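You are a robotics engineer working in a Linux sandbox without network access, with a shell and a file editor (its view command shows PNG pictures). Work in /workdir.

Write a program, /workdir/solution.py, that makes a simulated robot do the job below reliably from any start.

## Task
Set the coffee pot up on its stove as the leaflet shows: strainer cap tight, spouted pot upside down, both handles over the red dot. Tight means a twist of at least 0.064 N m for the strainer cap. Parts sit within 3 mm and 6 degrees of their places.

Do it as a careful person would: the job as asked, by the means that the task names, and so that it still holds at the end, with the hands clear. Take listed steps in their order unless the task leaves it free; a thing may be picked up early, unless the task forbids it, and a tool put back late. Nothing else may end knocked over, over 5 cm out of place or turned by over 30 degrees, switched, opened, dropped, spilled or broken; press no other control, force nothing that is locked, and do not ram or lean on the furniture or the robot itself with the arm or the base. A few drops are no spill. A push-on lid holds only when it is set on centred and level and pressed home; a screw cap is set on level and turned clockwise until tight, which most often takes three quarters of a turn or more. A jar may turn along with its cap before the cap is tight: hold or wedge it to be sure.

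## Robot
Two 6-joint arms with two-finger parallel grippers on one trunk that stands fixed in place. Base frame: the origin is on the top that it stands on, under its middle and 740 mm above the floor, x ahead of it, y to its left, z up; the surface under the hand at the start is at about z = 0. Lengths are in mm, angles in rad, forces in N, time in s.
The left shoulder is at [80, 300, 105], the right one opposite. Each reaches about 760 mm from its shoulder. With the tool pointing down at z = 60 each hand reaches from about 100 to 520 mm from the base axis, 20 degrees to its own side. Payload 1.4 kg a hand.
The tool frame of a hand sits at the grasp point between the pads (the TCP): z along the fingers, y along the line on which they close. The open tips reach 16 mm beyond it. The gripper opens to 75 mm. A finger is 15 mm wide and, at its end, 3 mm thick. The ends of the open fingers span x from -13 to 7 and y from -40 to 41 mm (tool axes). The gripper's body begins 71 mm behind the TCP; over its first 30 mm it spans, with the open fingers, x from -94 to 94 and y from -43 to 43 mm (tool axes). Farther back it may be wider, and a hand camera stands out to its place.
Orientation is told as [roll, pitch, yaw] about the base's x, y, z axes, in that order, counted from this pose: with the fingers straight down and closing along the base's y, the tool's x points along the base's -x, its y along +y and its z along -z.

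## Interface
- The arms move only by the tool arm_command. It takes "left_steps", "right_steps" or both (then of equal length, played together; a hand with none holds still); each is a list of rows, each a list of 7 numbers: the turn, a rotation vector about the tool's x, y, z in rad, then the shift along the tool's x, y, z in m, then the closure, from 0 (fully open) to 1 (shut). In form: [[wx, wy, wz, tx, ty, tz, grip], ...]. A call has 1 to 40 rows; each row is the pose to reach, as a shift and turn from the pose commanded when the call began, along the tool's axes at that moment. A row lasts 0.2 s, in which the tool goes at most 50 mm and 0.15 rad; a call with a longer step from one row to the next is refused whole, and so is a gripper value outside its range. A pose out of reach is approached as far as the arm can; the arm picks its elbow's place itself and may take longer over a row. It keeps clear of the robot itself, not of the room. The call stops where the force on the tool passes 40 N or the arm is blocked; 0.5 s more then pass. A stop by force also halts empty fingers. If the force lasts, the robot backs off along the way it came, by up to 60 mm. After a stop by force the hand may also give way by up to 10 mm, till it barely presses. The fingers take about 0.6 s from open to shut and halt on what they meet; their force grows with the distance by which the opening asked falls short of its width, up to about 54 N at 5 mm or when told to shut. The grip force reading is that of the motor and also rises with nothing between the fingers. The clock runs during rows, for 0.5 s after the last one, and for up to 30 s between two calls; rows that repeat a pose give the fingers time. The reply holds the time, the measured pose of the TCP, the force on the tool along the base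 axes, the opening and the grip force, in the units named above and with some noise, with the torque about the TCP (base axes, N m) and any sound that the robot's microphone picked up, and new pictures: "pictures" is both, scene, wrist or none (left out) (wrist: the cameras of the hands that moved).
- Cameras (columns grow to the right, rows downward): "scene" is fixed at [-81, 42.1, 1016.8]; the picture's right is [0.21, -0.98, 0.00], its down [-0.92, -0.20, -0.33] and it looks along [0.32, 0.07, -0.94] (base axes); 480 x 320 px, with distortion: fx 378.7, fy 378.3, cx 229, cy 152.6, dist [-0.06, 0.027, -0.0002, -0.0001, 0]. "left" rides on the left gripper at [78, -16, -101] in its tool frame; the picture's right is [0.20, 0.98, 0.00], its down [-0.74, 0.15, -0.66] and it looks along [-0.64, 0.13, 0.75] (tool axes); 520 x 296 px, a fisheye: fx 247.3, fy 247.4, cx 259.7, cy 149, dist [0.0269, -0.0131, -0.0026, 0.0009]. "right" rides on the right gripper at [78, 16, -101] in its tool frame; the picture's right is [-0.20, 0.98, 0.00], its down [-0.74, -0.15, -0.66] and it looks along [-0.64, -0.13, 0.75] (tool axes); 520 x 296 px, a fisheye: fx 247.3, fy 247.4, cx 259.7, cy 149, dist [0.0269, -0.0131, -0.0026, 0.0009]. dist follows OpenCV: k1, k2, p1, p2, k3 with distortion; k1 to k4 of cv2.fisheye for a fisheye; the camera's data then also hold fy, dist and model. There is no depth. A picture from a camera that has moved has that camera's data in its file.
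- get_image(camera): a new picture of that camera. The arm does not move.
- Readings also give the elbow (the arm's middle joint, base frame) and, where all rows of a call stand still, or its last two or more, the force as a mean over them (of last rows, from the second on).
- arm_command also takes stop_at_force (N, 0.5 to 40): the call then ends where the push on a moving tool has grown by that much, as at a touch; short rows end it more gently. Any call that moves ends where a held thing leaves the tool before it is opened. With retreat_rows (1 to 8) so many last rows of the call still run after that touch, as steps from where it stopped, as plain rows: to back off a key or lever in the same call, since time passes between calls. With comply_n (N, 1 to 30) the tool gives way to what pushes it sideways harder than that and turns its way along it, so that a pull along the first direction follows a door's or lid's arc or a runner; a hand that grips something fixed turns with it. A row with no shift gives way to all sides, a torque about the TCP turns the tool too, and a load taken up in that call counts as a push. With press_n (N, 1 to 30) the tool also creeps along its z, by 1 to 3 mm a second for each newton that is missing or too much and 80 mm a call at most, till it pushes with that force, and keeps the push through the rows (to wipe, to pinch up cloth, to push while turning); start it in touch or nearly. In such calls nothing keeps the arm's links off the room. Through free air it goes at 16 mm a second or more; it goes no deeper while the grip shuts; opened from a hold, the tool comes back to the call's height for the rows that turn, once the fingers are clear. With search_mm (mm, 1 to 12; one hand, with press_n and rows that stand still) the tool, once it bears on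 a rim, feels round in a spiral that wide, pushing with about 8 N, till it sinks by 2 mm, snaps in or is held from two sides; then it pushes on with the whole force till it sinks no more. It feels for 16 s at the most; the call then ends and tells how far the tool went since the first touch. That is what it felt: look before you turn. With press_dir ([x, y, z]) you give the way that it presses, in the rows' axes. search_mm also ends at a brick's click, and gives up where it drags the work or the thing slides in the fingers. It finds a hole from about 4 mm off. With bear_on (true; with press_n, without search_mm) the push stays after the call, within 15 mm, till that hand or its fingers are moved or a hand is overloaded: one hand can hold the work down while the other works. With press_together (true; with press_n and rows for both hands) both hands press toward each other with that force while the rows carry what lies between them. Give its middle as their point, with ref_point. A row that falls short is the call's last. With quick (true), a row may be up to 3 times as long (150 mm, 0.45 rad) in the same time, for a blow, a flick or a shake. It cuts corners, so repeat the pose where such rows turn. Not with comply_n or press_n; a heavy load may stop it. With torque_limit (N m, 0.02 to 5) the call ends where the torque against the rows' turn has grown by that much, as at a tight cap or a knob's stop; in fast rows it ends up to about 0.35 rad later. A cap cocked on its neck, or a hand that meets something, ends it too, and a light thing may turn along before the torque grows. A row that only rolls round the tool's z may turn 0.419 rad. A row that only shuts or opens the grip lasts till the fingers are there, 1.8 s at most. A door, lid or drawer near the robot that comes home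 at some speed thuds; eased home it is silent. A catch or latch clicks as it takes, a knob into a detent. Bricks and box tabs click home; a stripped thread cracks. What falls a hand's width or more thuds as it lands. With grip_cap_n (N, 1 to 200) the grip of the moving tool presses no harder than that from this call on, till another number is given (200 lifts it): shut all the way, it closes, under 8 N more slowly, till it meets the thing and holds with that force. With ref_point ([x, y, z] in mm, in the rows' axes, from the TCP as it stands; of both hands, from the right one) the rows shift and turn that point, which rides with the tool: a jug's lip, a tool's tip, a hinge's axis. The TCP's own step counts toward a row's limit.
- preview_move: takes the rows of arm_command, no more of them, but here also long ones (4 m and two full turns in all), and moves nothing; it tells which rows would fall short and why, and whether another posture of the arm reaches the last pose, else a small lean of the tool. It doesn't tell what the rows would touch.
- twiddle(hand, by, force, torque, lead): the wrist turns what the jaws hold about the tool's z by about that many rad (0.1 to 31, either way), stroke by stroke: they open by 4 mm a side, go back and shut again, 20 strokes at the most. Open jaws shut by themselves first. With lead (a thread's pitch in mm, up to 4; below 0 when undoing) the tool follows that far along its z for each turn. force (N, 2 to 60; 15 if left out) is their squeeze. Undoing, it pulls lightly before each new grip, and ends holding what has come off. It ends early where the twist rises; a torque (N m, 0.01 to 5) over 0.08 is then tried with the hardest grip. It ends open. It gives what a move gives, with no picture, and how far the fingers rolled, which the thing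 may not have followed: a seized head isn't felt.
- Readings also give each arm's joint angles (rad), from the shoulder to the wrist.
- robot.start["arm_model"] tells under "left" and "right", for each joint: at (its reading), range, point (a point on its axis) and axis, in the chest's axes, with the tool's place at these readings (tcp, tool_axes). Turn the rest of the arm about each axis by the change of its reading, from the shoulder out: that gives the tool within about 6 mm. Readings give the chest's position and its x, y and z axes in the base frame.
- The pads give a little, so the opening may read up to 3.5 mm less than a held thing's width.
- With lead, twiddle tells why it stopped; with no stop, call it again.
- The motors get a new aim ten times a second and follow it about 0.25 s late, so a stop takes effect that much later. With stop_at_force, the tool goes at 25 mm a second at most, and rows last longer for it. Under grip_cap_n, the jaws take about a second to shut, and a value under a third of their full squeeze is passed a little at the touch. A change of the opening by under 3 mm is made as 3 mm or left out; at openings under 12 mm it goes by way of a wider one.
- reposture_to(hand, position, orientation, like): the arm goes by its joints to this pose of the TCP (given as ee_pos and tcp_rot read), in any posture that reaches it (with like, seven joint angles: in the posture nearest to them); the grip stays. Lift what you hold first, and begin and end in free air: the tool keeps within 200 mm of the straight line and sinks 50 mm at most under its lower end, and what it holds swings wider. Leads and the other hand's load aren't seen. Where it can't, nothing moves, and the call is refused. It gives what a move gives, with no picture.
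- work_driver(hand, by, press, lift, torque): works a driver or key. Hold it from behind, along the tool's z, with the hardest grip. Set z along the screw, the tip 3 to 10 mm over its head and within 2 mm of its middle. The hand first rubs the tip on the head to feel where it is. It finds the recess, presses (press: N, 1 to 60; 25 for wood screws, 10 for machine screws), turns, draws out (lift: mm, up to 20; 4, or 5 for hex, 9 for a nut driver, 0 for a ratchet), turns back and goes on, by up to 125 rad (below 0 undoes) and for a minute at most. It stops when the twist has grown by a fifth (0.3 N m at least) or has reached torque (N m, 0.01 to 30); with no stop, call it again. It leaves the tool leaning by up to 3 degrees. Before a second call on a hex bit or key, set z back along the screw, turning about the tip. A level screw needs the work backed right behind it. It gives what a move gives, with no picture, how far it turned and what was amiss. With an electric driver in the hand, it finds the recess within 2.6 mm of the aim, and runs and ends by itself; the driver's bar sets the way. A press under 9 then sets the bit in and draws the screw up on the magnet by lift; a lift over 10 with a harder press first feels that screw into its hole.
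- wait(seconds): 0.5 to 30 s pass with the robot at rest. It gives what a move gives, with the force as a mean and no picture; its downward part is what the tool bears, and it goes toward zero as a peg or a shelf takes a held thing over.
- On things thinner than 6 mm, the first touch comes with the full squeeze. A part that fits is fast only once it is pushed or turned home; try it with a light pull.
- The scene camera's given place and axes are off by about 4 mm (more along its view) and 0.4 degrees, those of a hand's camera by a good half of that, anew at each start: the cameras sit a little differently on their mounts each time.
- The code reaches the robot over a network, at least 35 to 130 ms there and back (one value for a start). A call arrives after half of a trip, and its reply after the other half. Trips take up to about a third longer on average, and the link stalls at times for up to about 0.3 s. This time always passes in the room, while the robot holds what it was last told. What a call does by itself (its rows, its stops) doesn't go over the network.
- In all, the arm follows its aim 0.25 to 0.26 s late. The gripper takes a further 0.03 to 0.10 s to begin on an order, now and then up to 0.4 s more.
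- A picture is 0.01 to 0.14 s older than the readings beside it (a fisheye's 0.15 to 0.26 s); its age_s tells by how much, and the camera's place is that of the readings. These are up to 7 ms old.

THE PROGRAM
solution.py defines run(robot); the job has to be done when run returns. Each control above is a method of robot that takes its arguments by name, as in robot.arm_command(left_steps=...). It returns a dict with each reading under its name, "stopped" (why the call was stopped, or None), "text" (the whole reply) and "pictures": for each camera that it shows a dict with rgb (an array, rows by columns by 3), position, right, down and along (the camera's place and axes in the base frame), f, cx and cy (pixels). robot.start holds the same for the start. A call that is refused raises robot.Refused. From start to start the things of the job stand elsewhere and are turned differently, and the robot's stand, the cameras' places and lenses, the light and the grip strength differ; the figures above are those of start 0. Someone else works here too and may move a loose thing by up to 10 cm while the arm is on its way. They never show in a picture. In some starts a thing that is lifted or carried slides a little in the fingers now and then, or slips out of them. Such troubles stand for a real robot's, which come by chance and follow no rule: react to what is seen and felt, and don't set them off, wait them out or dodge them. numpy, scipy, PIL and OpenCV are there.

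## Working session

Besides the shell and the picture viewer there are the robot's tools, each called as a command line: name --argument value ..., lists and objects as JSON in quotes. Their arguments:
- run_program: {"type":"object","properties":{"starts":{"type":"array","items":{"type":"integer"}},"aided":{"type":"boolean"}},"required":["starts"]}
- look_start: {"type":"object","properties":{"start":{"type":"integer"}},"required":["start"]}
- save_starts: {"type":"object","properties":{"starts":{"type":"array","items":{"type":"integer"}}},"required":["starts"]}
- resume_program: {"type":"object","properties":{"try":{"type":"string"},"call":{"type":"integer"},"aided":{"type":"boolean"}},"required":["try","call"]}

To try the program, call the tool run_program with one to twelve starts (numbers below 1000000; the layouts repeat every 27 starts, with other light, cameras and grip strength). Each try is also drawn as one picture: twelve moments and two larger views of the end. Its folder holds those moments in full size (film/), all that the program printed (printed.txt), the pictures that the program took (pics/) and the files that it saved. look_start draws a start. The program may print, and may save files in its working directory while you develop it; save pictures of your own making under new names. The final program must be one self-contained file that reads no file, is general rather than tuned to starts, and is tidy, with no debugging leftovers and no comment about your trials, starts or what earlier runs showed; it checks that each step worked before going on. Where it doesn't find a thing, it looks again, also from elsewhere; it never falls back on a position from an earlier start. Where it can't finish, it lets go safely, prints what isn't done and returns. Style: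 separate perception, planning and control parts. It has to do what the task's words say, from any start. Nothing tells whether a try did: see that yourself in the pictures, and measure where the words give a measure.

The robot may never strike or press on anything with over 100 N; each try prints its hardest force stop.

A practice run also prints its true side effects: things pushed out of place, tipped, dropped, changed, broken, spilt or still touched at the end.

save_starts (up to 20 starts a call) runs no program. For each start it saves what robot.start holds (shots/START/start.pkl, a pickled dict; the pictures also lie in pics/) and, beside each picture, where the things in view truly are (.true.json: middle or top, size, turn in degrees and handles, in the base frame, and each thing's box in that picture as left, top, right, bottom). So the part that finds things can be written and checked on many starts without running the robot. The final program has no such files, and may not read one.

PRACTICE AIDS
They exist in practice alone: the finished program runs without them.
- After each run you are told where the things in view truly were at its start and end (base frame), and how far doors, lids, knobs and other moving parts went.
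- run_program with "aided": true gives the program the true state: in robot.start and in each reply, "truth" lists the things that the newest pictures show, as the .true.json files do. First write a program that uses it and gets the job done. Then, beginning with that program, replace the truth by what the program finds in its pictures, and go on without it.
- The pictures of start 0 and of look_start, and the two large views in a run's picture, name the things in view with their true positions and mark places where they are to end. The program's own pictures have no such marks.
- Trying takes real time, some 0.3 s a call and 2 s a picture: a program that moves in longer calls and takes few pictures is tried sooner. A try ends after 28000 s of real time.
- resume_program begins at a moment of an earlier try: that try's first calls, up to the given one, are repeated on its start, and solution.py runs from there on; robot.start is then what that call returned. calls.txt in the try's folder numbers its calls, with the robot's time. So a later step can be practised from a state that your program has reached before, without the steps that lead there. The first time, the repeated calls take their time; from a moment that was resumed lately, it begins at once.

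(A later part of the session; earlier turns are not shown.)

View /workdir/v/a.png

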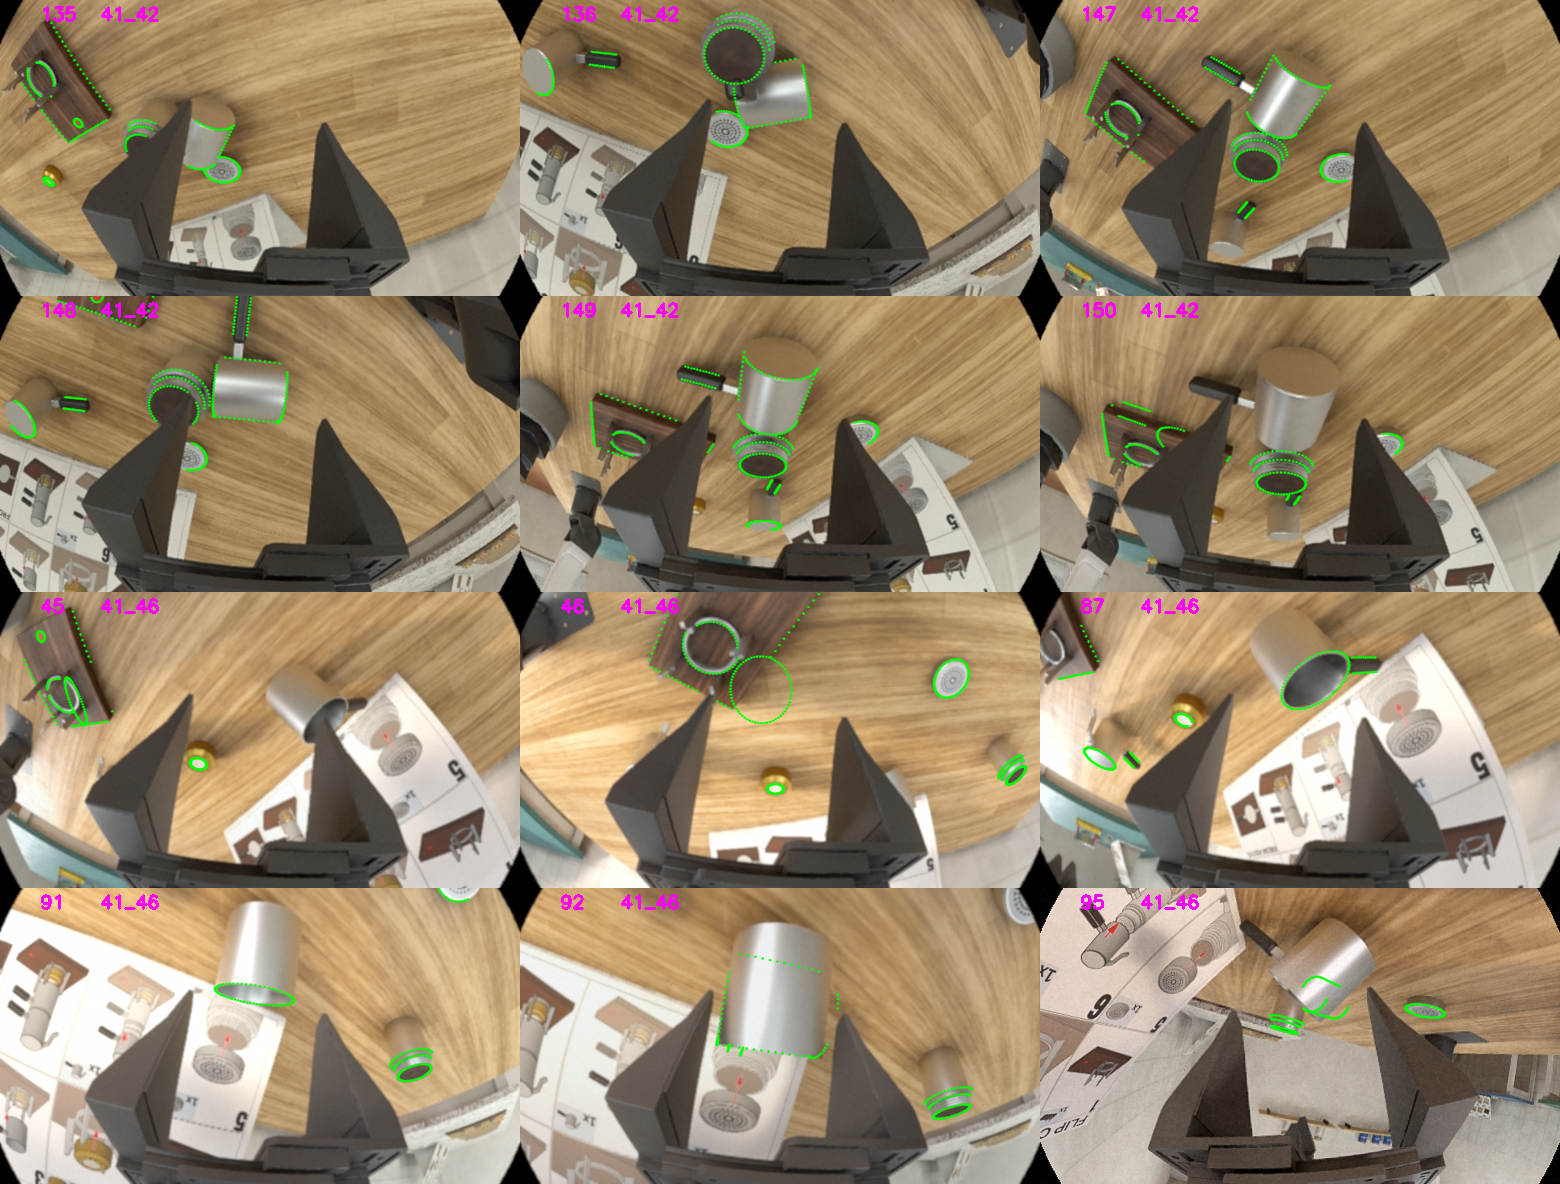

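```bash
cd /workdir && wc -l src/*.py && cat src/1_geometry.py src/2_models.py
```

```text
   190 src/1_geometry.py
   341 src/2_models.py
   146 src/3_perception.py
   328 src/4_tracking.py
   297 src/5_eyes.py
   587 src/6_planning.py
   242 src/7_control.py
   621 src/8_job.py
  2752 total
"""Sets a flip coffee pot up on its spirit stove.

The order is the leaflet's: burner into the ring, boiler onto the posts, basket into the
boiler, strainer cap screwed tight, spouted pot upside down on top, handles over the dot.

Parts of the file: geometry, models, perception, planning, control, the job.
Lengths are in mm, angles in rad, forces in N. Poses are 4 x 4 matrices.
"""
import itertools
from collections import Counter, namedtuple
from functools import partial
from math import acos, asin, atan2, cos, hypot, pi, radians, sin, tan

import cv2
import numpy as np
from scipy.ndimage import gaussian_filter1d, maximum_filter1d
from scipy.spatial.transform import Rotation


class Trouble(Exception):
    """A step could not be done."""


class NoWay(Trouble):
    """No clear way leads to a pose."""


class Missing(Trouble):
    """A thing is not seen where it should be."""

    def __init__(self, name):
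        super().__init__(f"the {name} is not where it was")
        self.name = name


# ======================================================================================
# Geometry
# ======================================================================================

def rot_x(a):
    return np.array([[1, 0, 0], [0, cos(a), -sin(a)], [0, sin(a), cos(a)]])


def rot_y(a):
    return np.array([[cos(a), 0, sin(a)], [0, 1, 0], [-sin(a), 0, cos(a)]])


def rot_z(a):
    return np.array([[cos(a), -sin(a), 0], [sin(a), cos(a), 0], [0, 0, 1]])


def pose(position=(0, 0, 0), rotation=None):
    matrix = np.eye(4)
    matrix[:3, 3] = position
    if rotation is not None:
        matrix[:3, :3] = rotation
    return matrix


def upright(x=0.0, y=0.0, z=0.0, yaw=0.0):
    return pose((x, y, z), rot_z(yaw))


def raised(matrix, height):
    return pose((0, 0, height)) @ matrix


def inverse(matrix):
    return pose(-matrix[:3, :3].T @ matrix[:3, 3], matrix[:3, :3].T)


def carry(matrix, points):
    return np.asarray(points, float) @ matrix[:3, :3].T + matrix[:3, 3]


def from_twist(twist):
    """The pose of a shift and a rotation vector."""
    return pose(twist[:3], cv2.Rodrigues(np.array(twist[3:], float))[0])


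def to_twist(matrix):
    return np.concatenate([matrix[:3, 3], cv2.Rodrigues(matrix[:3, :3].copy())[0].ravel()])


def adjoint(matrix):
    """Takes small twists from a frame to the frame that it is given in."""
    result = np.kron(np.eye(2), matrix[:3, :3])
    result[:3, 3:] = np.cross(matrix[:3, 3], matrix[:3, :3].T).T
    return result


def covariance_in(matrix, covariance):
    """Takes the covariance of small twists from a frame to the frame that it is given in."""
    return adjoint(matrix) @ covariance @ adjoint(matrix).T


def yaw_of(matrix):
    return atan2(matrix[1, 0] - matrix[0, 1], matrix[0, 0] + matrix[1, 1])


def tilt_of(matrix):
    return acos(np.clip(matrix[2, 2], -1, 1))


def is_alike(one, other, shift, turn):
    twist = to_twist(inverse(one) @ other)
    return norm(twist[:3]) < shift and norm(twist[3:]) < turn


def wrap(angle):
    return (angle + pi) % (2 * pi) - pi


def norm(vectors):
    return np.linalg.norm(vectors, axis=-1)


def unit(vectors):
    return vectors / (norm(vectors)[..., None] + 1e-12)


def ring(radius, z, count, x=0.0):
    angles = np.arange(count) * 2 * pi / count
    return np.column_stack([x + radius * np.cos(angles), radius * np.sin(angles), np.full(count, z)])


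def lattice(xs, ys, zs):
    return np.array(list(itertools.product(xs, ys, zs)), float)


class Solid:
    """A box, or an upright cylinder, with its middle and half sizes."""

    def __init__(self, frame, half, is_round):
        self.frame, self.half, self.is_round = frame, np.array(half, float), is_round

    def placed(self, frame):
        return Solid(frame @ self.frame, self.half, self.is_round)

    def local(self, points):
        return (points - self.frame[:3, 3]) @ self.frame[:3, :3]

    def hides(self, points, eye, grow):
        """Which points the solid, grown on all sides, hides from the eye."""
        start = self.local(points)
        way = self.local(eye) - start + 1e-9
        half = self.half + grow
        low, high = (-half - start) / way, (half - start) / way
        enter, leave = np.minimum(low, high).max(-1), np.maximum(low, high).min(-1)
        if self.is_round:
            a = (way[:, :2] ** 2).sum(1)
            b = (way[:, :2] * start[:, :2]).sum(1)
            root = np.sqrt(np.maximum(b * b - a * ((start[:, :2] ** 2).sum(1) - half[0] ** 2), 0))
            enter, leave = np.maximum(enter, (-b - root) / a), np.minimum(leave, (-b + root) / a)
        return (enter < leave) & (leave > 0) & (enter < 1)

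    def outline(self):
        """Points along the edges."""
        x, y, z = self.half
        if self.is_round:
            return carry(self.frame, np.vstack([ring(x, h, 12) for h in (-z, 0, z)]))
        return carry(self.frame, lattice((-x, 0, x), (-y, y), (-z, z)))


class SolidSet:
    """Many solids, for quick distances."""

    def __init__(self, solids):
        self.frames = np.array([solid.frame for solid in solids])
        self.halves = np.array([solid.half for solid in solids])
        self.is_round = np.array([solid.is_round for solid in solids])

    def distances(self, points):
        """From each solid (rows) to each point (columns); below zero inside."""
        local = np.abs((points - self.frames[:, None, :3, 3]) @ self.frames[:, :3, :3])
        local[self.is_round, :, 0] = norm(local[self.is_round, :, :2])
        local[self.is_round, :, 1] = 0
        beyond = local - self.halves[:, None]
        return norm(np.maximum(beyond, 0)) + np.minimum(beyond.max(-1), 0)


def cylinder(radius, bottom, top):
    return Solid(pose((0, 0, (bottom + top) / 2)), (radius, radius, (top - bottom) / 2), True)


def box(low, high):
    low, high = np.array(low, float), np.array(high, float)
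    return Solid(pose((low + high) / 2), (high - low) / 2, False)


# ======================================================================================
# Models: the robot
# ======================================================================================

HANDS = ("left", "right")
MIRROR = {"left": -1, "right": 1}
FOOT = {"left": np.array([60.0, 300.0, 0.0]), "right": np.array([60.0, -300.0, 0.0])}
SHOULDER_OUT, SHOULDER_UP, UPPER_ARM, WRIST_DROP = 20.0, 105.0, 264.0, 74.0
FOREARM, ELBOW_CRANK = hypot(245, 60), atan2(60, 245)
WRIST_IN_TOOL = np.array([-44.0, 0.0, -166.3])
MOVING_JOINTS = [0, 1, 3, 4, 5, 6]
JOINT_LOW = np.array([-2.583, -1.535, ELBOW_CRANK + 0.13, -1.535, 0.035, -2.059])
JOINT_HIGH = np.array([3.019, 2.059, 3.054, 1.535, 3.106, 2.059])
JOINT_STIFFNESS = np.array([80.0, 80.0, 80.0, 10.0, 10.0, 10.0])
DOWN = np.diag([-1.0, 1.0, -1.0])
FULL_OPENING = 75.0
CAMERA_IN_TOOL = {
    hand: pose((78.2, 16.1 * m, -99.8), rot_z(m * 0.2049) @ rot_y(-0.7163) @ rot_z(pi / 2))
    for hand, m in MIRROR.items()}

# A finger from its end back: z, the x of its two edges, and its thickness (tool axes).
FINGER_PROFILE = np.array([[15.5, -4, 6.5, 3], [0, -19, 8, 6], [-20, -38, 9, 10],
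                           [-40, -62, 10, 19], [-58, -98, 10, 27], [-80, -98, 10, 27]])


def arm_chain(hand, q):
    """The tool's pose, and a point on each joint's axis with the axes."""
    m = MIRROR[hand]
    swing = rot_z(m * q[0])
    out, side, up = swing.T
    shoulder = FOOT[hand] + SHOULDER_OUT * out + SHOULDER_UP * up
    elbow = shoulder + UPPER_ARM * (sin(q[1]) * out + cos(q[1]) * up)
    slope = q[1] + q[2] - ELBOW_CRANK
    knuckle = elbow + FOREARM * (sin(slope) * out + cos(slope) * up)
    pitched = swing @ rot_y(q[1] + q[2] + q[3] - pi)
    wrist = knuckle - WRIST_DROP * pitched[:, 2]
    turned = pitched @ rot_x(-m * (q[4] - pi / 2)) @ rot_z(-m * q[5])
    tool = pose(wrist - turned @ DOWN @ WRIST_IN_TOOL, turned @ DOWN)
    points = np.array([FOOT[hand], shoulder, elbow, knuckle, wrist, wrist])
    axes = np.array([m * up, side, side, side, -m * pitched[:, 0], -m * turned[:, 2]])
    return tool, points, axes


def tool_pose(hand, q):
    return arm_chain(hand, q)[0]


def jacobian(hand, q):
    tool, points, axes = arm_chain(hand, q)
    return np.vstack([np.cross(axes, tool[:3, 3] - points).T, axes.T])


def joints_for(hand, tool):
    """The joint angles, elbow up, for a pose of the tool. Beyond the arm's length, the elbow is out of range."""
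    m = MIRROR[hand]
    x, y, z = carry(tool, WRIST_IN_TOOL) - FOOT[hand]
    swing = atan2(y, x)
    rest = rot_z(-swing) @ tool[:3, :3] @ DOWN
    pitch = atan2(rest[0, 2], rest[2, 2])
    out = hypot(x, y) - SHOULDER_OUT + WRIST_DROP * sin(pitch)
    up = z - SHOULDER_UP + WRIST_DROP * cos(pitch)
    cosine = max(min((out ** 2 + up ** 2 - UPPER_ARM ** 2 - FOREARM ** 2) / (2 * UPPER_ARM * FOREARM), 1), -1)
    bend = acos(cosine)
    lift = atan2(out, up) - atan2(FOREARM * sin(bend), UPPER_ARM + FOREARM * cosine)
    elbow = bend + ELBOW_CRANK
    return np.array([m * swing, lift, elbow, pitch + pi - lift - elbow,
                     pi / 2 + m * asin(rest[1, 2]), -m * atan2(rest[1, 0], rest[1, 1])])


def finger_balls(opening):
    """Balls (x, y, z, radius) that fill both fingers, in the tool frame."""
    balls = []
    for z in (14, 10, 5, 0, -6, -12, -20, -29, -40, -55, -70):
        back, front, thick = (np.interp(-z, -FINGER_PROFILE[:, 0], FINGER_PROFILE[:, k])
                              for k in (1, 2, 3))
        radius = thick / 2
        for x in np.linspace(back + radius, front - radius, 3 if z > -10 else 5):
            balls += [(x, side * (opening / 2 + radius), z, radius) for side in (-1, 1)]
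    return np.array(balls)


def palm_balls(hand):
    """Balls round the gripper's body and its camera, in the tool frame."""
    y = CAMERA_IN_TOOL[hand][1, 3]
    return np.array([(x, side, -96, 27) for x in (-12, -45, -78) for side in (-30, 0, 30)]
                    + [(-44, 0, -135, 36), (15, y / 2, -122, 14), (45, y, -122, 14), (84, y, -109, 24)])


def link_balls(points, axes, m):
    """Balls along the upper arm (the first six), the forearm and the wrist."""
    _, shoulder, elbow, knuckle, wrist, _ = points
    crank = elbow + 0.18 * (knuckle - elbow) + 40 * np.cross(unit(knuckle - elbow), axes[1])
    centres = np.vstack([np.linspace(shoulder, elbow, 6), elbow, np.linspace(crank, knuckle, 6),
                         wrist, wrist - m * 55 * axes[4]])
    return np.column_stack([centres, [44] * 6 + [54, 46, 38, 36, 36, 38, 46, 38, 40]])


def arm_balls(hand, q, fingers, tool=None):
    """Balls round a whole arm: 15 for its links, then the hand's."""
    read_tool, points, axes = arm_chain(hand, q)
    balls = np.vstack([palm_balls(hand), fingers])
    balls[:, :3] = carry(read_tool if tool is None else tool, balls[:, :3])
    return np.vstack([link_balls(points, axes, MIRROR[hand]), balls])


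MAST = [cylinder(52, 0, 40), cylinder(36, 0, 130), box((-180, -60, 590), (-90, 60, 730)),
        cylinder(20, 0, 520).placed(pose((0, 0, 100), rot_y(-0.335)))]
ARM_STANDS = [solid.placed(pose(FOOT[hand])) for hand in HANDS
              for solid in (box((-38, -102, 0), (38, 102, 20)), cylinder(50, 0, 110))]
MAST_SET, OPEN_FINGERS = SolidSet(MAST), finger_balls(FULL_OPENING)
STAND_BOUNDS = SolidSet([solid.placed(pose(FOOT[hand])) for hand in HANDS
                         for solid in (box((-29, -99, 0), (29, 99, 48)), cylinder(52, 0, 118))])


def ball_gap(some, others):
    return (norm(some[:, None, :3] - others[:, :3]) - some[:, None, 3] - others[:, 3]).min()


def body_gap(hand, q):
    """The gap between an arm and the robot as the robot reckons it; it follows no command without one."""
    balls = arm_balls(hand, q, OPEN_FINGERS)
    return min((MAST_SET.distances(balls[2:, :3]) - balls[2:, 3]).min(),
               (STAND_BOUNDS.distances(balls[13:, :3]) - balls[13:, 3]).min(), ball_gap(balls[:7], balls[13:]))


def press_offset(hand, q, push):
    """The offset of the commands that makes the soft joints press straight down with a force."""
    return -push * jacobian(hand, q)[2] / 1000 / JOINT_STIFFNESS


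def is_in_range(q, margin=0.0):
    return (q > JOINT_LOW + margin).all() and (q < JOINT_HIGH - margin).all()


# ======================================================================================
# Models: the things
# ======================================================================================
# A thing's frame lies on its axis at its foot; x points to the handle or to the red dot.

BRIGHTNESS, WARMTH, REDNESS, BLUE = range(4)
FALL, DARK_LINE, RISE, END_OF_SMOOTH = -1, 0, 1, 2

# An outline to fit: points with their outward directions and tangents, the picture channel
# it shows in, what that channel does on the way out, from which side it can be used, and how
# far it seems shifted toward the eye, as the edge of a rounded, mirroring rim does.
Edge = namedtuple("Edge", "points outward tangent channel look side drift")

# solids: its shape. edges: for the exact fit. patches: (material, points) for the search.
Thing = namedtuple("Thing", "height has_yaw solids edges patches")


def round_edge(radius, z, channel, look, side="all", drift=0.0, x=0.0, count=48, end=1):
    """A rim that shows from above the thing or, with end -1, from under it."""
    outward = ring(1, 0, count)
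    return Edge(ring(radius, z, count, x), outward, np.cross((0, 0, end), outward), channel, look, side, drift)


def straight_edge(start, end, outward, channel, look, side="all", count=20):
    points = np.linspace(start, end, count + 2)[1:-1]
    return Edge(points, np.tile(outward, (count, 1)), np.tile(unit(points[1] - points[0]), (count, 1)),
                channel, look, side, 0.0)


def sides(radius, start, end, channel, side="rod", count=12, look=RISE):
    """The two lines that bound a rod, from wherever it is seen."""
    return [straight_edge(start, end, (0, radius * sign, 0), channel, look, side, count) for sign in (-1, 1)]


def brass_contour(radius, z, below, above):
    """A rim between faces that look up by two angles. It shows where only one of them is seen."""
    radial, middle = ring(1, 0, 32), (below + above) / 2
    return Edge(radius * radial + (0, 0, z), cos(middle) * radial + (0, 0, sin(middle)),
                tan(above - middle) * np.cross((0, 0, 1), radial), WARMTH, FALL, "contour", 0.0)


def arch(rest, radius, z, end):
    """The upper half of a rim of a lying part; the lower half mirrors the table, and does not show."""
    outward = ring(1, 0, 64)
    outward = outward[outward @ rest[2, :3] > 0.3]
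    return Edge(radius * outward + (0, 0, z), outward + (0, 0, end), np.cross((0, 0, 1), outward), WARMTH, RISE, "arch", 0.0)


def board_edges(z, side):
    corners = [(-54.6, -52.1, z), (98.4, -52.1, z), (98.4, 52.1, z), (-54.6, 52.1, z)]
    outward = [(0, -1, 0), (1, 0, 0), (0, 1, 0), (-1, 0, 0)]
    return [straight_edge(corners[k], corners[(k + 1) % 4], outward[k], BRIGHTNESS, RISE, side)
            for k in range(4)]


def can(handle_z, rims, extra=()):
    """The boiler and the pot: a metal can with a black handle."""
    return Thing(
        60, True,
        [cylinder(28, 0, 60), cylinder(7, 28, 88).placed(pose((0, 0, handle_z), rot_y(pi / 2))), *extra],
        rims + sides(7.0, (47, 0, handle_z), (86, 0, handle_z), BRIGHTNESS),
        [("metal", np.vstack([ring(21, 60, 10), ring(9, 60, 4)])),
         ("wood", ring(39, 60, 14)[1:]),
         ("black", lattice((52, 62, 72, 82), [0], [handle_z])),
         ("wood", np.vstack([lattice((60, 80), (-17, 17), [handle_z]), (100, 0, handle_z)]))])


HANDLE_HEIGHT = {"boiler": 43.7, "pot": 15.4}
CANS = tuple(HANDLE_HEIGHT)
THINGS = {
    "stove": Thing(
        67, True,
        [box((-55, -52, 0), (98, 52, 14))]
        + [box((27, -2, 14), (39, 2, 67)).placed(upright(yaw=pi / 4 + k * pi / 2)) for k in range(4)],
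        board_edges(14, "far") + board_edges(2.0, "near")
        + [round_edge(27.2, 21.3, BRIGHTNESS, FALL, "far"), round_edge(23.95, 21.4, BRIGHTNESS, RISE, "near"),
           round_edge(7.05, 15.2, REDNESS, FALL, x=80.7, count=20)],
        [("brown", np.vstack([lattice((-46, 0, 44, 66, 90), (-43, 43), [14]),
                              lattice((-46, 44, 60), (-12, 12), [14])])),
         ("red", ring(2, 14, 3, 80.7)),
         ("wood", np.vstack([lattice((-40, 0, 40, 80), (-68, 68), [7]),
                             lattice((-71, 114), (-30, 30), [7])]))]),
    "burner": Thing(
        24, False, [cylinder(22, 0, 17), cylinder(17, 0, 24)],
        [round_edge(10.95, 24.7, WARMTH, RISE, drift=1.5), round_edge(21.75, 0.4, WARMTH, FALL, "foot")],
        [("metal", ring(4, 24, 4)), ("brass", ring(18, 21, 10)), ("wood", ring(38, 14, 10))]),
    "boiler": can(HANDLE_HEIGHT["boiler"], [round_edge(27.9, 59.9, WARMTH, RISE, drift=0.55, count=64),
                                            round_edge(28.0, 0, BRIGHTNESS, END_OF_SMOOTH, "foot", count=64)]),
    "basket": Thing(
        68, False, [cylinder(26, 0, 50), cylinder(28, 49, 53), cylinder(23.5, 50, 68)],
        [round_edge(21.05, 68.7, BRIGHTNESS, RISE, drift=1.3), round_edge(28.1, 52.6, WARMTH, RISE, "near"),
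         round_edge(24.45, 58.5, BRIGHTNESS, DARK_LINE, "near"), round_edge(25.05, 0.5, WARMTH, FALL, "foot")],
        [("brown", np.vstack([ring(14, 66, 8), ring(5, 66, 3)])), ("thin metal", ring(24.5, 64, 12)),
         ("wood", ring(43, 58, 12))]),
    "cap": Thing(
        13, False, [cylinder(25.4, 0, 12.5)],
        [round_edge(25.1, 13.2, WARMTH, RISE, drift=4.0, count=64), round_edge(25.4, 0, WARMTH, FALL, "foot"),
         round_edge(3.8, 13.7, BRIGHTNESS, DARK_LINE, "close", drift=1.9, count=12),
         round_edge(11.9, 13.7, BRIGHTNESS, DARK_LINE, "close", drift=1.9, count=32)],
        [("bright metal", ring(21, 13, 10)), ("metal", ring(10, 13, 6)), ("wood", ring(33, 12, 12))]),
    "pot": can(HANDLE_HEIGHT["pot"], [round_edge(28.0, 59.7, WARMTH, RISE, drift=3.3, count=64),
                                      round_edge(27.7, -1.5, WARMTH, FALL, "foot")],
               [box((-59, -5, 14), (-28, 5, 56))]),
}

# A way in which a thing rests on the table: its pose over the spot, and what shows of it then.
Posture = namedtuple("Posture", "rest edges patches")


def resting(name, rotation):
    """The pose of a thing, turned so, with its middle over the origin and its lowest point on the table."""
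    turned = pose(rotation=rotation) @ upright(z=-THINGS[name].height / 2)
    return raised(turned, -min(solid.placed(turned).outline()[:, 2].min() for solid in THINGS[name].solids))


def lying_can(name, mouth, side):
    """A can on its side, with the end of its handle on the table. Its mouth is its lower (-1) or upper end."""
    z, rest = HANDLE_HEIGHT[name], resting(name, rot_y(0.235) @ rot_x(side * pi / 2))
    return Posture(
        rest,
        [arch(rest, 27.8, 0, -1), arch(rest, 27.8, 60, 1), round_edge(27.6, 30 + 30 * mouth, WARMTH, RISE, "far", end=mouth),
         *sides(28, (0, 0, 0), (0, 0, 60), WARMTH, "flank"), *sides(5.9, (47, 0, z), (86, 0, z), WARMTH, "flank")],
        [("metal", lattice((-10, 0, 10), [0], (16, 30, 44))), ("black", lattice((52, 62, 72, 82), [0], [z])),
         ("wood", np.vstack([lattice((60, 80), [0], (z - 17, z + 17)), lattice((-15, 15), [0], (-20, 80))]))])


def lying_basket(tilt):
    rest = resting("basket", rot_x(tilt))
    return Posture(
        rest,
        [arch(rest, 25, 0, -1), arch(rest, 22.7, 68, 1), round_edge(24.6, 0, WARMTH, RISE, "far", end=-1),
         round_edge(21.3, 68.4, BRIGHTNESS, RISE, "near"), round_edge(22.3, 68, WARMTH, RISE, "far"),
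         round_edge(25.3, 50, BRIGHTNESS, DARK_LINE, "near", end=-1), *sides(25.2, (0, 0, 0), (0, 0, 48), WARMTH, "flank")],
        [("metal", lattice((-9, 0, 9), [0], (12, 25, 38, 50))),
         ("wood", np.vstack([lattice((-42, 42), [0], (8, 34, 60)), lattice((-12, 12), [0], (-18, 86))]))])


def fallen_burner(tilt, brass, wood):
    return Posture(
        resting("burner", rot_x(tilt)),
        [brass_contour(21.8, 0.3, -pi / 2, 0), brass_contour(21.8, 17, 0, 0.7), brass_contour(17, 23, 0.7, pi / 2),
         *sides(21.8, (0, 0, 0), (0, 0, 17), WARMTH, "flank", 4, FALL), round_edge(10.95, 24.7, WARMTH, RISE, count=20)],
        [("brass", brass), ("wood", wood)])


POSTURES = {name: [Posture(np.eye(4), thing.edges, thing.patches)] for name, thing in THINGS.items()}
POSTURES["burner"] += [
    fallen_burner(pi / 2, lattice((-12, 0, 12), (-10, 10), [9]), ring(40, 0, 10) @ rot_x(pi / 2) + (0, 0, 12)),
    fallen_burner(pi, np.vstack([ring(15, 0, 8), ring(5, 0, 3)]), ring(38, 8, 10))]
POSTURES["boiler"] += [POSTURES["boiler"][0]._replace(rest=resting("boiler", rot_y(radians(32)))),
                       lying_can("boiler", 1, -1), lying_can("boiler", 1, 1)]
POSTURES["pot"] += [lying_can("pot", -1, -1), lying_can("pot", -1, 1)]
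POSTURES["basket"] += [
    lying_basket(radians(87)), lying_basket(radians(111)),
    Posture(resting("basket", rot_x(pi)),
            [round_edge(25, 0, WARMTH, RISE, end=-1), round_edge(28.1, 49.5, WARMTH, RISE, "near", end=-1)],
            [("metal", np.vstack([ring(17, 0, 8), ring(6, 0, 3)])), ("wood", ring(37, 0, 12))])]


def middle_of(name, place):
    return carry(place, (0, 0, THINGS[name].height / 2))


def is_upright(place):
    return tilt_of(place) < 0.2


def is_lying(place):
    return abs(place[2, 2]) < 0.7


def posture_of(name, place):
    return max(POSTURES[name], key=lambda posture: posture.rest[2, :3] @ place[2, :3])


# The leaflet leans back from its foot at y = -96; the wall is behind it.
LEAFLET_FACE = pose((0, -96, 0), rot_x(radians(60)))
LEAFLET_SOLIDS = [box((-212, 0, -12), (212, 308, 0)).placed(LEAFLET_FACE),
                  box((-212, -20, 0), (212, 98, 130)), box((-212, 50, 0), (212, 98, 265))]
WALL, WALL_BEHIND_LEAFLET = box((-1500, 0, 0), (1500, 900, 900)), 115
LEAFLET_PATCHES = [
    ("bright metal", carry(LEAFLET_FACE, np.vstack([lattice(range(-190, 200, 38), [12], [0]),
                                                    lattice((-196, 196), (30, 130, 170, 280), [0]),
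                                                    lattice((-100, 2, 100), (50, 110, 200), [0])]))),
    ("brown", carry(LEAFLET_FACE, [(-140, 190, 0), (-160, 194, 0), (65, 45, 0), (180, 52, 0),
                                   (125, 50, 0), (175, 90, 0), (125, 92, 0)])),
    ("wood", np.vstack([lattice(range(-200, 201, 50), [-112], [0]), lattice((-232, 232), [-90], [0])]))]

# How a part goes on: what carries it, its seat above that thing's foot, its play there, and the
# heights above the seat at which it first meets that thing and from which it finds its own way.
# How it is held: its width, the height of the finger ends above its foot, how far behind them its
# axis passes, and the best lean of the hand.
Part = namedtuple("Part", "base seat play entry guided width tip_height depth lean")
PARTS = {
    "burner": Part("stove", 16, 1.2, 51, 4.0, 44, 12.5, 2, 0.38),
    "boiler": Part("stove", 56, 1.2, 11, 4.0, 56, 32, 10, 0.1),
    "basket": Part("boiler", 10, 0.5, 50, 3.0, 47, 57.5, 5, 0.1),
    "cap": Part("basket", 64.2, 0.3, 4, 2.3, 51, 3.5, 5, 0.1),
    "pot": Part("basket", 53, 0.8, 18, 3.0, 56, 30, 10, 0.1),
}
GRIP_DEPTH = {name: THINGS[name].height - part.tip_height for name, part in PARTS.items()}
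THREAD_PITCH, THREAD_LENGTH = 3.0, 6.0

# Pressed down this hard, the basket does not turn along: while the cap runs free, and till it is tight.
LIGHT_PRESS, FULL_PRESS = 16.0, 27.0
```

```bash
cd /workdir && cat src/3_perception.py
```

```text
# ======================================================================================
# Perception: pictures
# ======================================================================================

def ramp(values, start, end):
    return np.clip((values - start) / (end - start), 0, 1)


def sample(image, pixels, outside=0.0):
    pixels = np.asarray(pixels, np.float32)
    rows = pixels.reshape(len(pixels), -1, 2)
    return cv2.remap(image, rows[..., 0], rows[..., 1], cv2.INTER_LINEAR,
                     borderValue=outside).reshape(pixels.shape[:-1])


class Picture:
    """A picture with its lens, balanced on the colour of the table."""

    def __init__(self, data, usual_wood=None):
        axes = np.array([data["right"], data["down"], data["along"]], float).T
        self.pose = pose(data["position"], Rotation.from_matrix(axes).as_matrix())
        self.focal = np.array([data["f"], data.get("fy", data["f"])])
        self.centre = np.array([data["cx"], data["cy"]])
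        self.distortion = np.array(data.get("dist", np.zeros(5)), float)
        self.is_fisheye = data.get("model") == "fisheye"
        rgb = np.asarray(data["rgb"], np.float32) + 4
        self.wood = self.table_colour(rgb, usual_wood)
        self.balanced = rgb / self.wood
        red, green, blue = np.moveaxis(self.balanced * np.float32([165, 135, 95]), -1, 0)
        self.channels = [(red + 2 * green + blue) / 4, red - blue, red - green, blue.copy()]
        self.usable = np.ones(rgb.shape[:2], np.float32)
        if self.is_fisheye:
            rows, columns = np.indices(rgb.shape[:2])
            self.usable[np.hypot(columns - self.centre[0], rows - self.centre[1]) > 250] = 0

    @staticmethod
    def table_colour(rgb, usual):
        red, green, blue = np.moveaxis(rgb, -1, 0)
        tint, hue = (red - blue) / (red + blue), (green - blue) / np.maximum(red - blue, 1)
        wood = (tint > 0.13) & (tint < 0.45) & (hue > 0.48) & (hue < 0.9) & (green > 70)
        if wood.mean() < 0.05:
            return np.float32([169, 139, 99]) if usual is None else usual
        return np.median(rgb[wood], axis=0)

    def pixels(self, points):
        """Where points, given in the camera's frame, show; far outside where they cannot."""
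        x, y, z = np.moveaxis(points, -1, 0)
        k = self.distortion
        if self.is_fisheye:
            radius = np.hypot(x, y) + 1e-9
            angle = np.arctan2(radius, z)
            square = angle ** 2
            scale = angle * (1 + square * (k[0] + square * (k[1] + square * (k[2] + square * k[3])))) / radius
            flat, is_seen = np.stack([x * scale, y * scale], -1), angle < 1.4
        else:
            x, y = x / np.maximum(z, 1), y / np.maximum(z, 1)
            square = x * x + y * y
            scale = 1 + square * (k[0] + square * (k[1] + square * k[4]))
            flat = np.stack([x * scale + 2 * k[2] * x * y + k[3] * (square + 2 * x * x),
                             y * scale + 2 * k[3] * x * y + k[2] * (square + 2 * y * y)], -1)
            is_seen = square < 2.2
        return np.where(is_seen[..., None], flat * self.focal + self.centre, -999.0)

    def project(self, points):
        return self.pixels(carry(inverse(self.pose), points))

    def mask_hull(self, points, grow=0):
        """Marks the hull of points, given in the camera's frame, as of no use."""
        pixels = self.pixels(points)
        pixels = pixels[pixels[:, 0] > -900]
        if len(pixels) > 2:
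            hull = cv2.convexHull(np.round(pixels).astype(np.int32))
            cv2.fillConvexPoly(self.usable, hull, 0)
            if grow:
                cv2.polylines(self.usable, [hull], True, 0, 2 * grow)

    def mask_balls(self, balls):
        for *centre, radius in balls:
            centre = carry(inverse(self.pose), centre)
            if centre[2] > 1.5 * radius:
                self.mask_hull(centre + ring(radius, 0, 10))

    def mask_solids(self, solids):
        for solid in solids:
            self.mask_hull(carry(inverse(self.pose), solid.outline()))

    def mask_fingers(self, tool_in_camera, opening):
        for side, k in itertools.product((-1, 1), range(len(FINGER_PROFILE) - 1)):
            corners = [(x, side * (opening / 2 + y), z) for z, back, front, thick in FINGER_PROFILE[k:k + 2]
                       for x in (back, front) for y in (0, thick)]
            self.mask_hull(carry(tool_in_camera, corners), grow=4)
        self.mask_hull(carry(tool_in_camera, lattice((-98, 10), range(-70, 71, 20), (-66, -90))))

    def materials(self):
        """For each material, from -1 to 1 how well a pixel agrees with it; 0 where hidden."""
        red, green, blue = np.moveaxis(np.log(cv2.GaussianBlur(self.balanced, (0, 0), 0.5)), -1, 0)
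        light, cold = green, blue - red
        reddish = red - green + 0.35 * cold
        metal = ramp(cold, 0.2, 0.4)
        brown = ramp(reddish, 0.02, 0.06) * ramp(light, -0.1, -0.35) * ramp(cold, 0.48, 0.36)
        black = ramp(light, -0.35, -0.75)
        brass = ramp(cold, -0.05, -0.28) * ramp(reddish, 0.1, 0.03)
        chances = {
            "metal": metal, "thin metal": ramp(cold, 0.04, 0.2), "bright metal": metal * ramp(light, -0.55, -0.25),
            "brown": brown, "black": black, "dark grey": np.maximum(black, metal * ramp(light, -0.1, -0.4)) * (1 - brown),
            "brass": brass, "red": ramp(reddish, 0.12, 0.24),
            "wood": ramp(cold, 0.32, 0.14) * (1 - black) * ramp(reddish, 0.09, 0.05) * (1 - 0.5 * brass)}
        return {name: ((2 * chance - 1) * self.usable).astype(np.float32)
                for name, chance in chances.items()}


# ======================================================================================
# Perception: finding things by their colours
# ======================================================================================

Find = namedtuple("Find", "score x y yaw")


def find(picture, materials, patches, area, step, turns, strictness=0.5, count=1):
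    """The best places on the table, within (x0, y0, x1, y1), for a set of coloured patches."""
    margin = int(max(norm(points[:, :2]).max() for _, points in patches) / step) + 2
    xs, ys = np.arange(area[0], area[2], step), np.arange(area[1], area[3], step)
    grid = np.stack(np.meshgrid(area[0] + step * np.arange(-margin, len(xs) + margin),
                                area[1] + step * np.arange(-margin, len(ys) + margin), [0.0],
                                indexing="ij"), -1)[:, :, 0]
    layers = {(material, z): sample(materials[material], picture.project(grid + (0, 0, z)))
              for material, points in patches for z in set(points[:, 2])}
    best, best_yaw = np.full((len(xs), len(ys)), -1.0), np.zeros((len(xs), len(ys)))
    for yaw in np.arange(turns) * 2 * pi / turns:
        agreements = []
        for material, points in patches:
            cells = np.round(carry(upright(yaw=yaw), points) / step).astype(int) + margin
            agreements.append(sum(layers[material, z][i:i + len(xs), j:j + len(ys)]
                                  for (i, j, _), z in zip(cells, points[:, 2])) / len(points))
        score = (1 - strictness) * np.mean(agreements, 0) + strictness * np.min(agreements, 0)
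        best_yaw[score > best] = yaw
        best = np.maximum(best, score)
    best = cv2.GaussianBlur(best, (0, 0), 0.7)
    finds = []
    for _ in range(count):
        i, j = np.unravel_index(best.argmax(), best.shape)
        finds.append(Find(float(best[i, j]), xs[i], ys[j], best_yaw[i, j]))
        best[np.hypot(*np.meshgrid(xs - xs[i], ys - ys[j], indexing="ij")) < 45] = -1
    return finds
```

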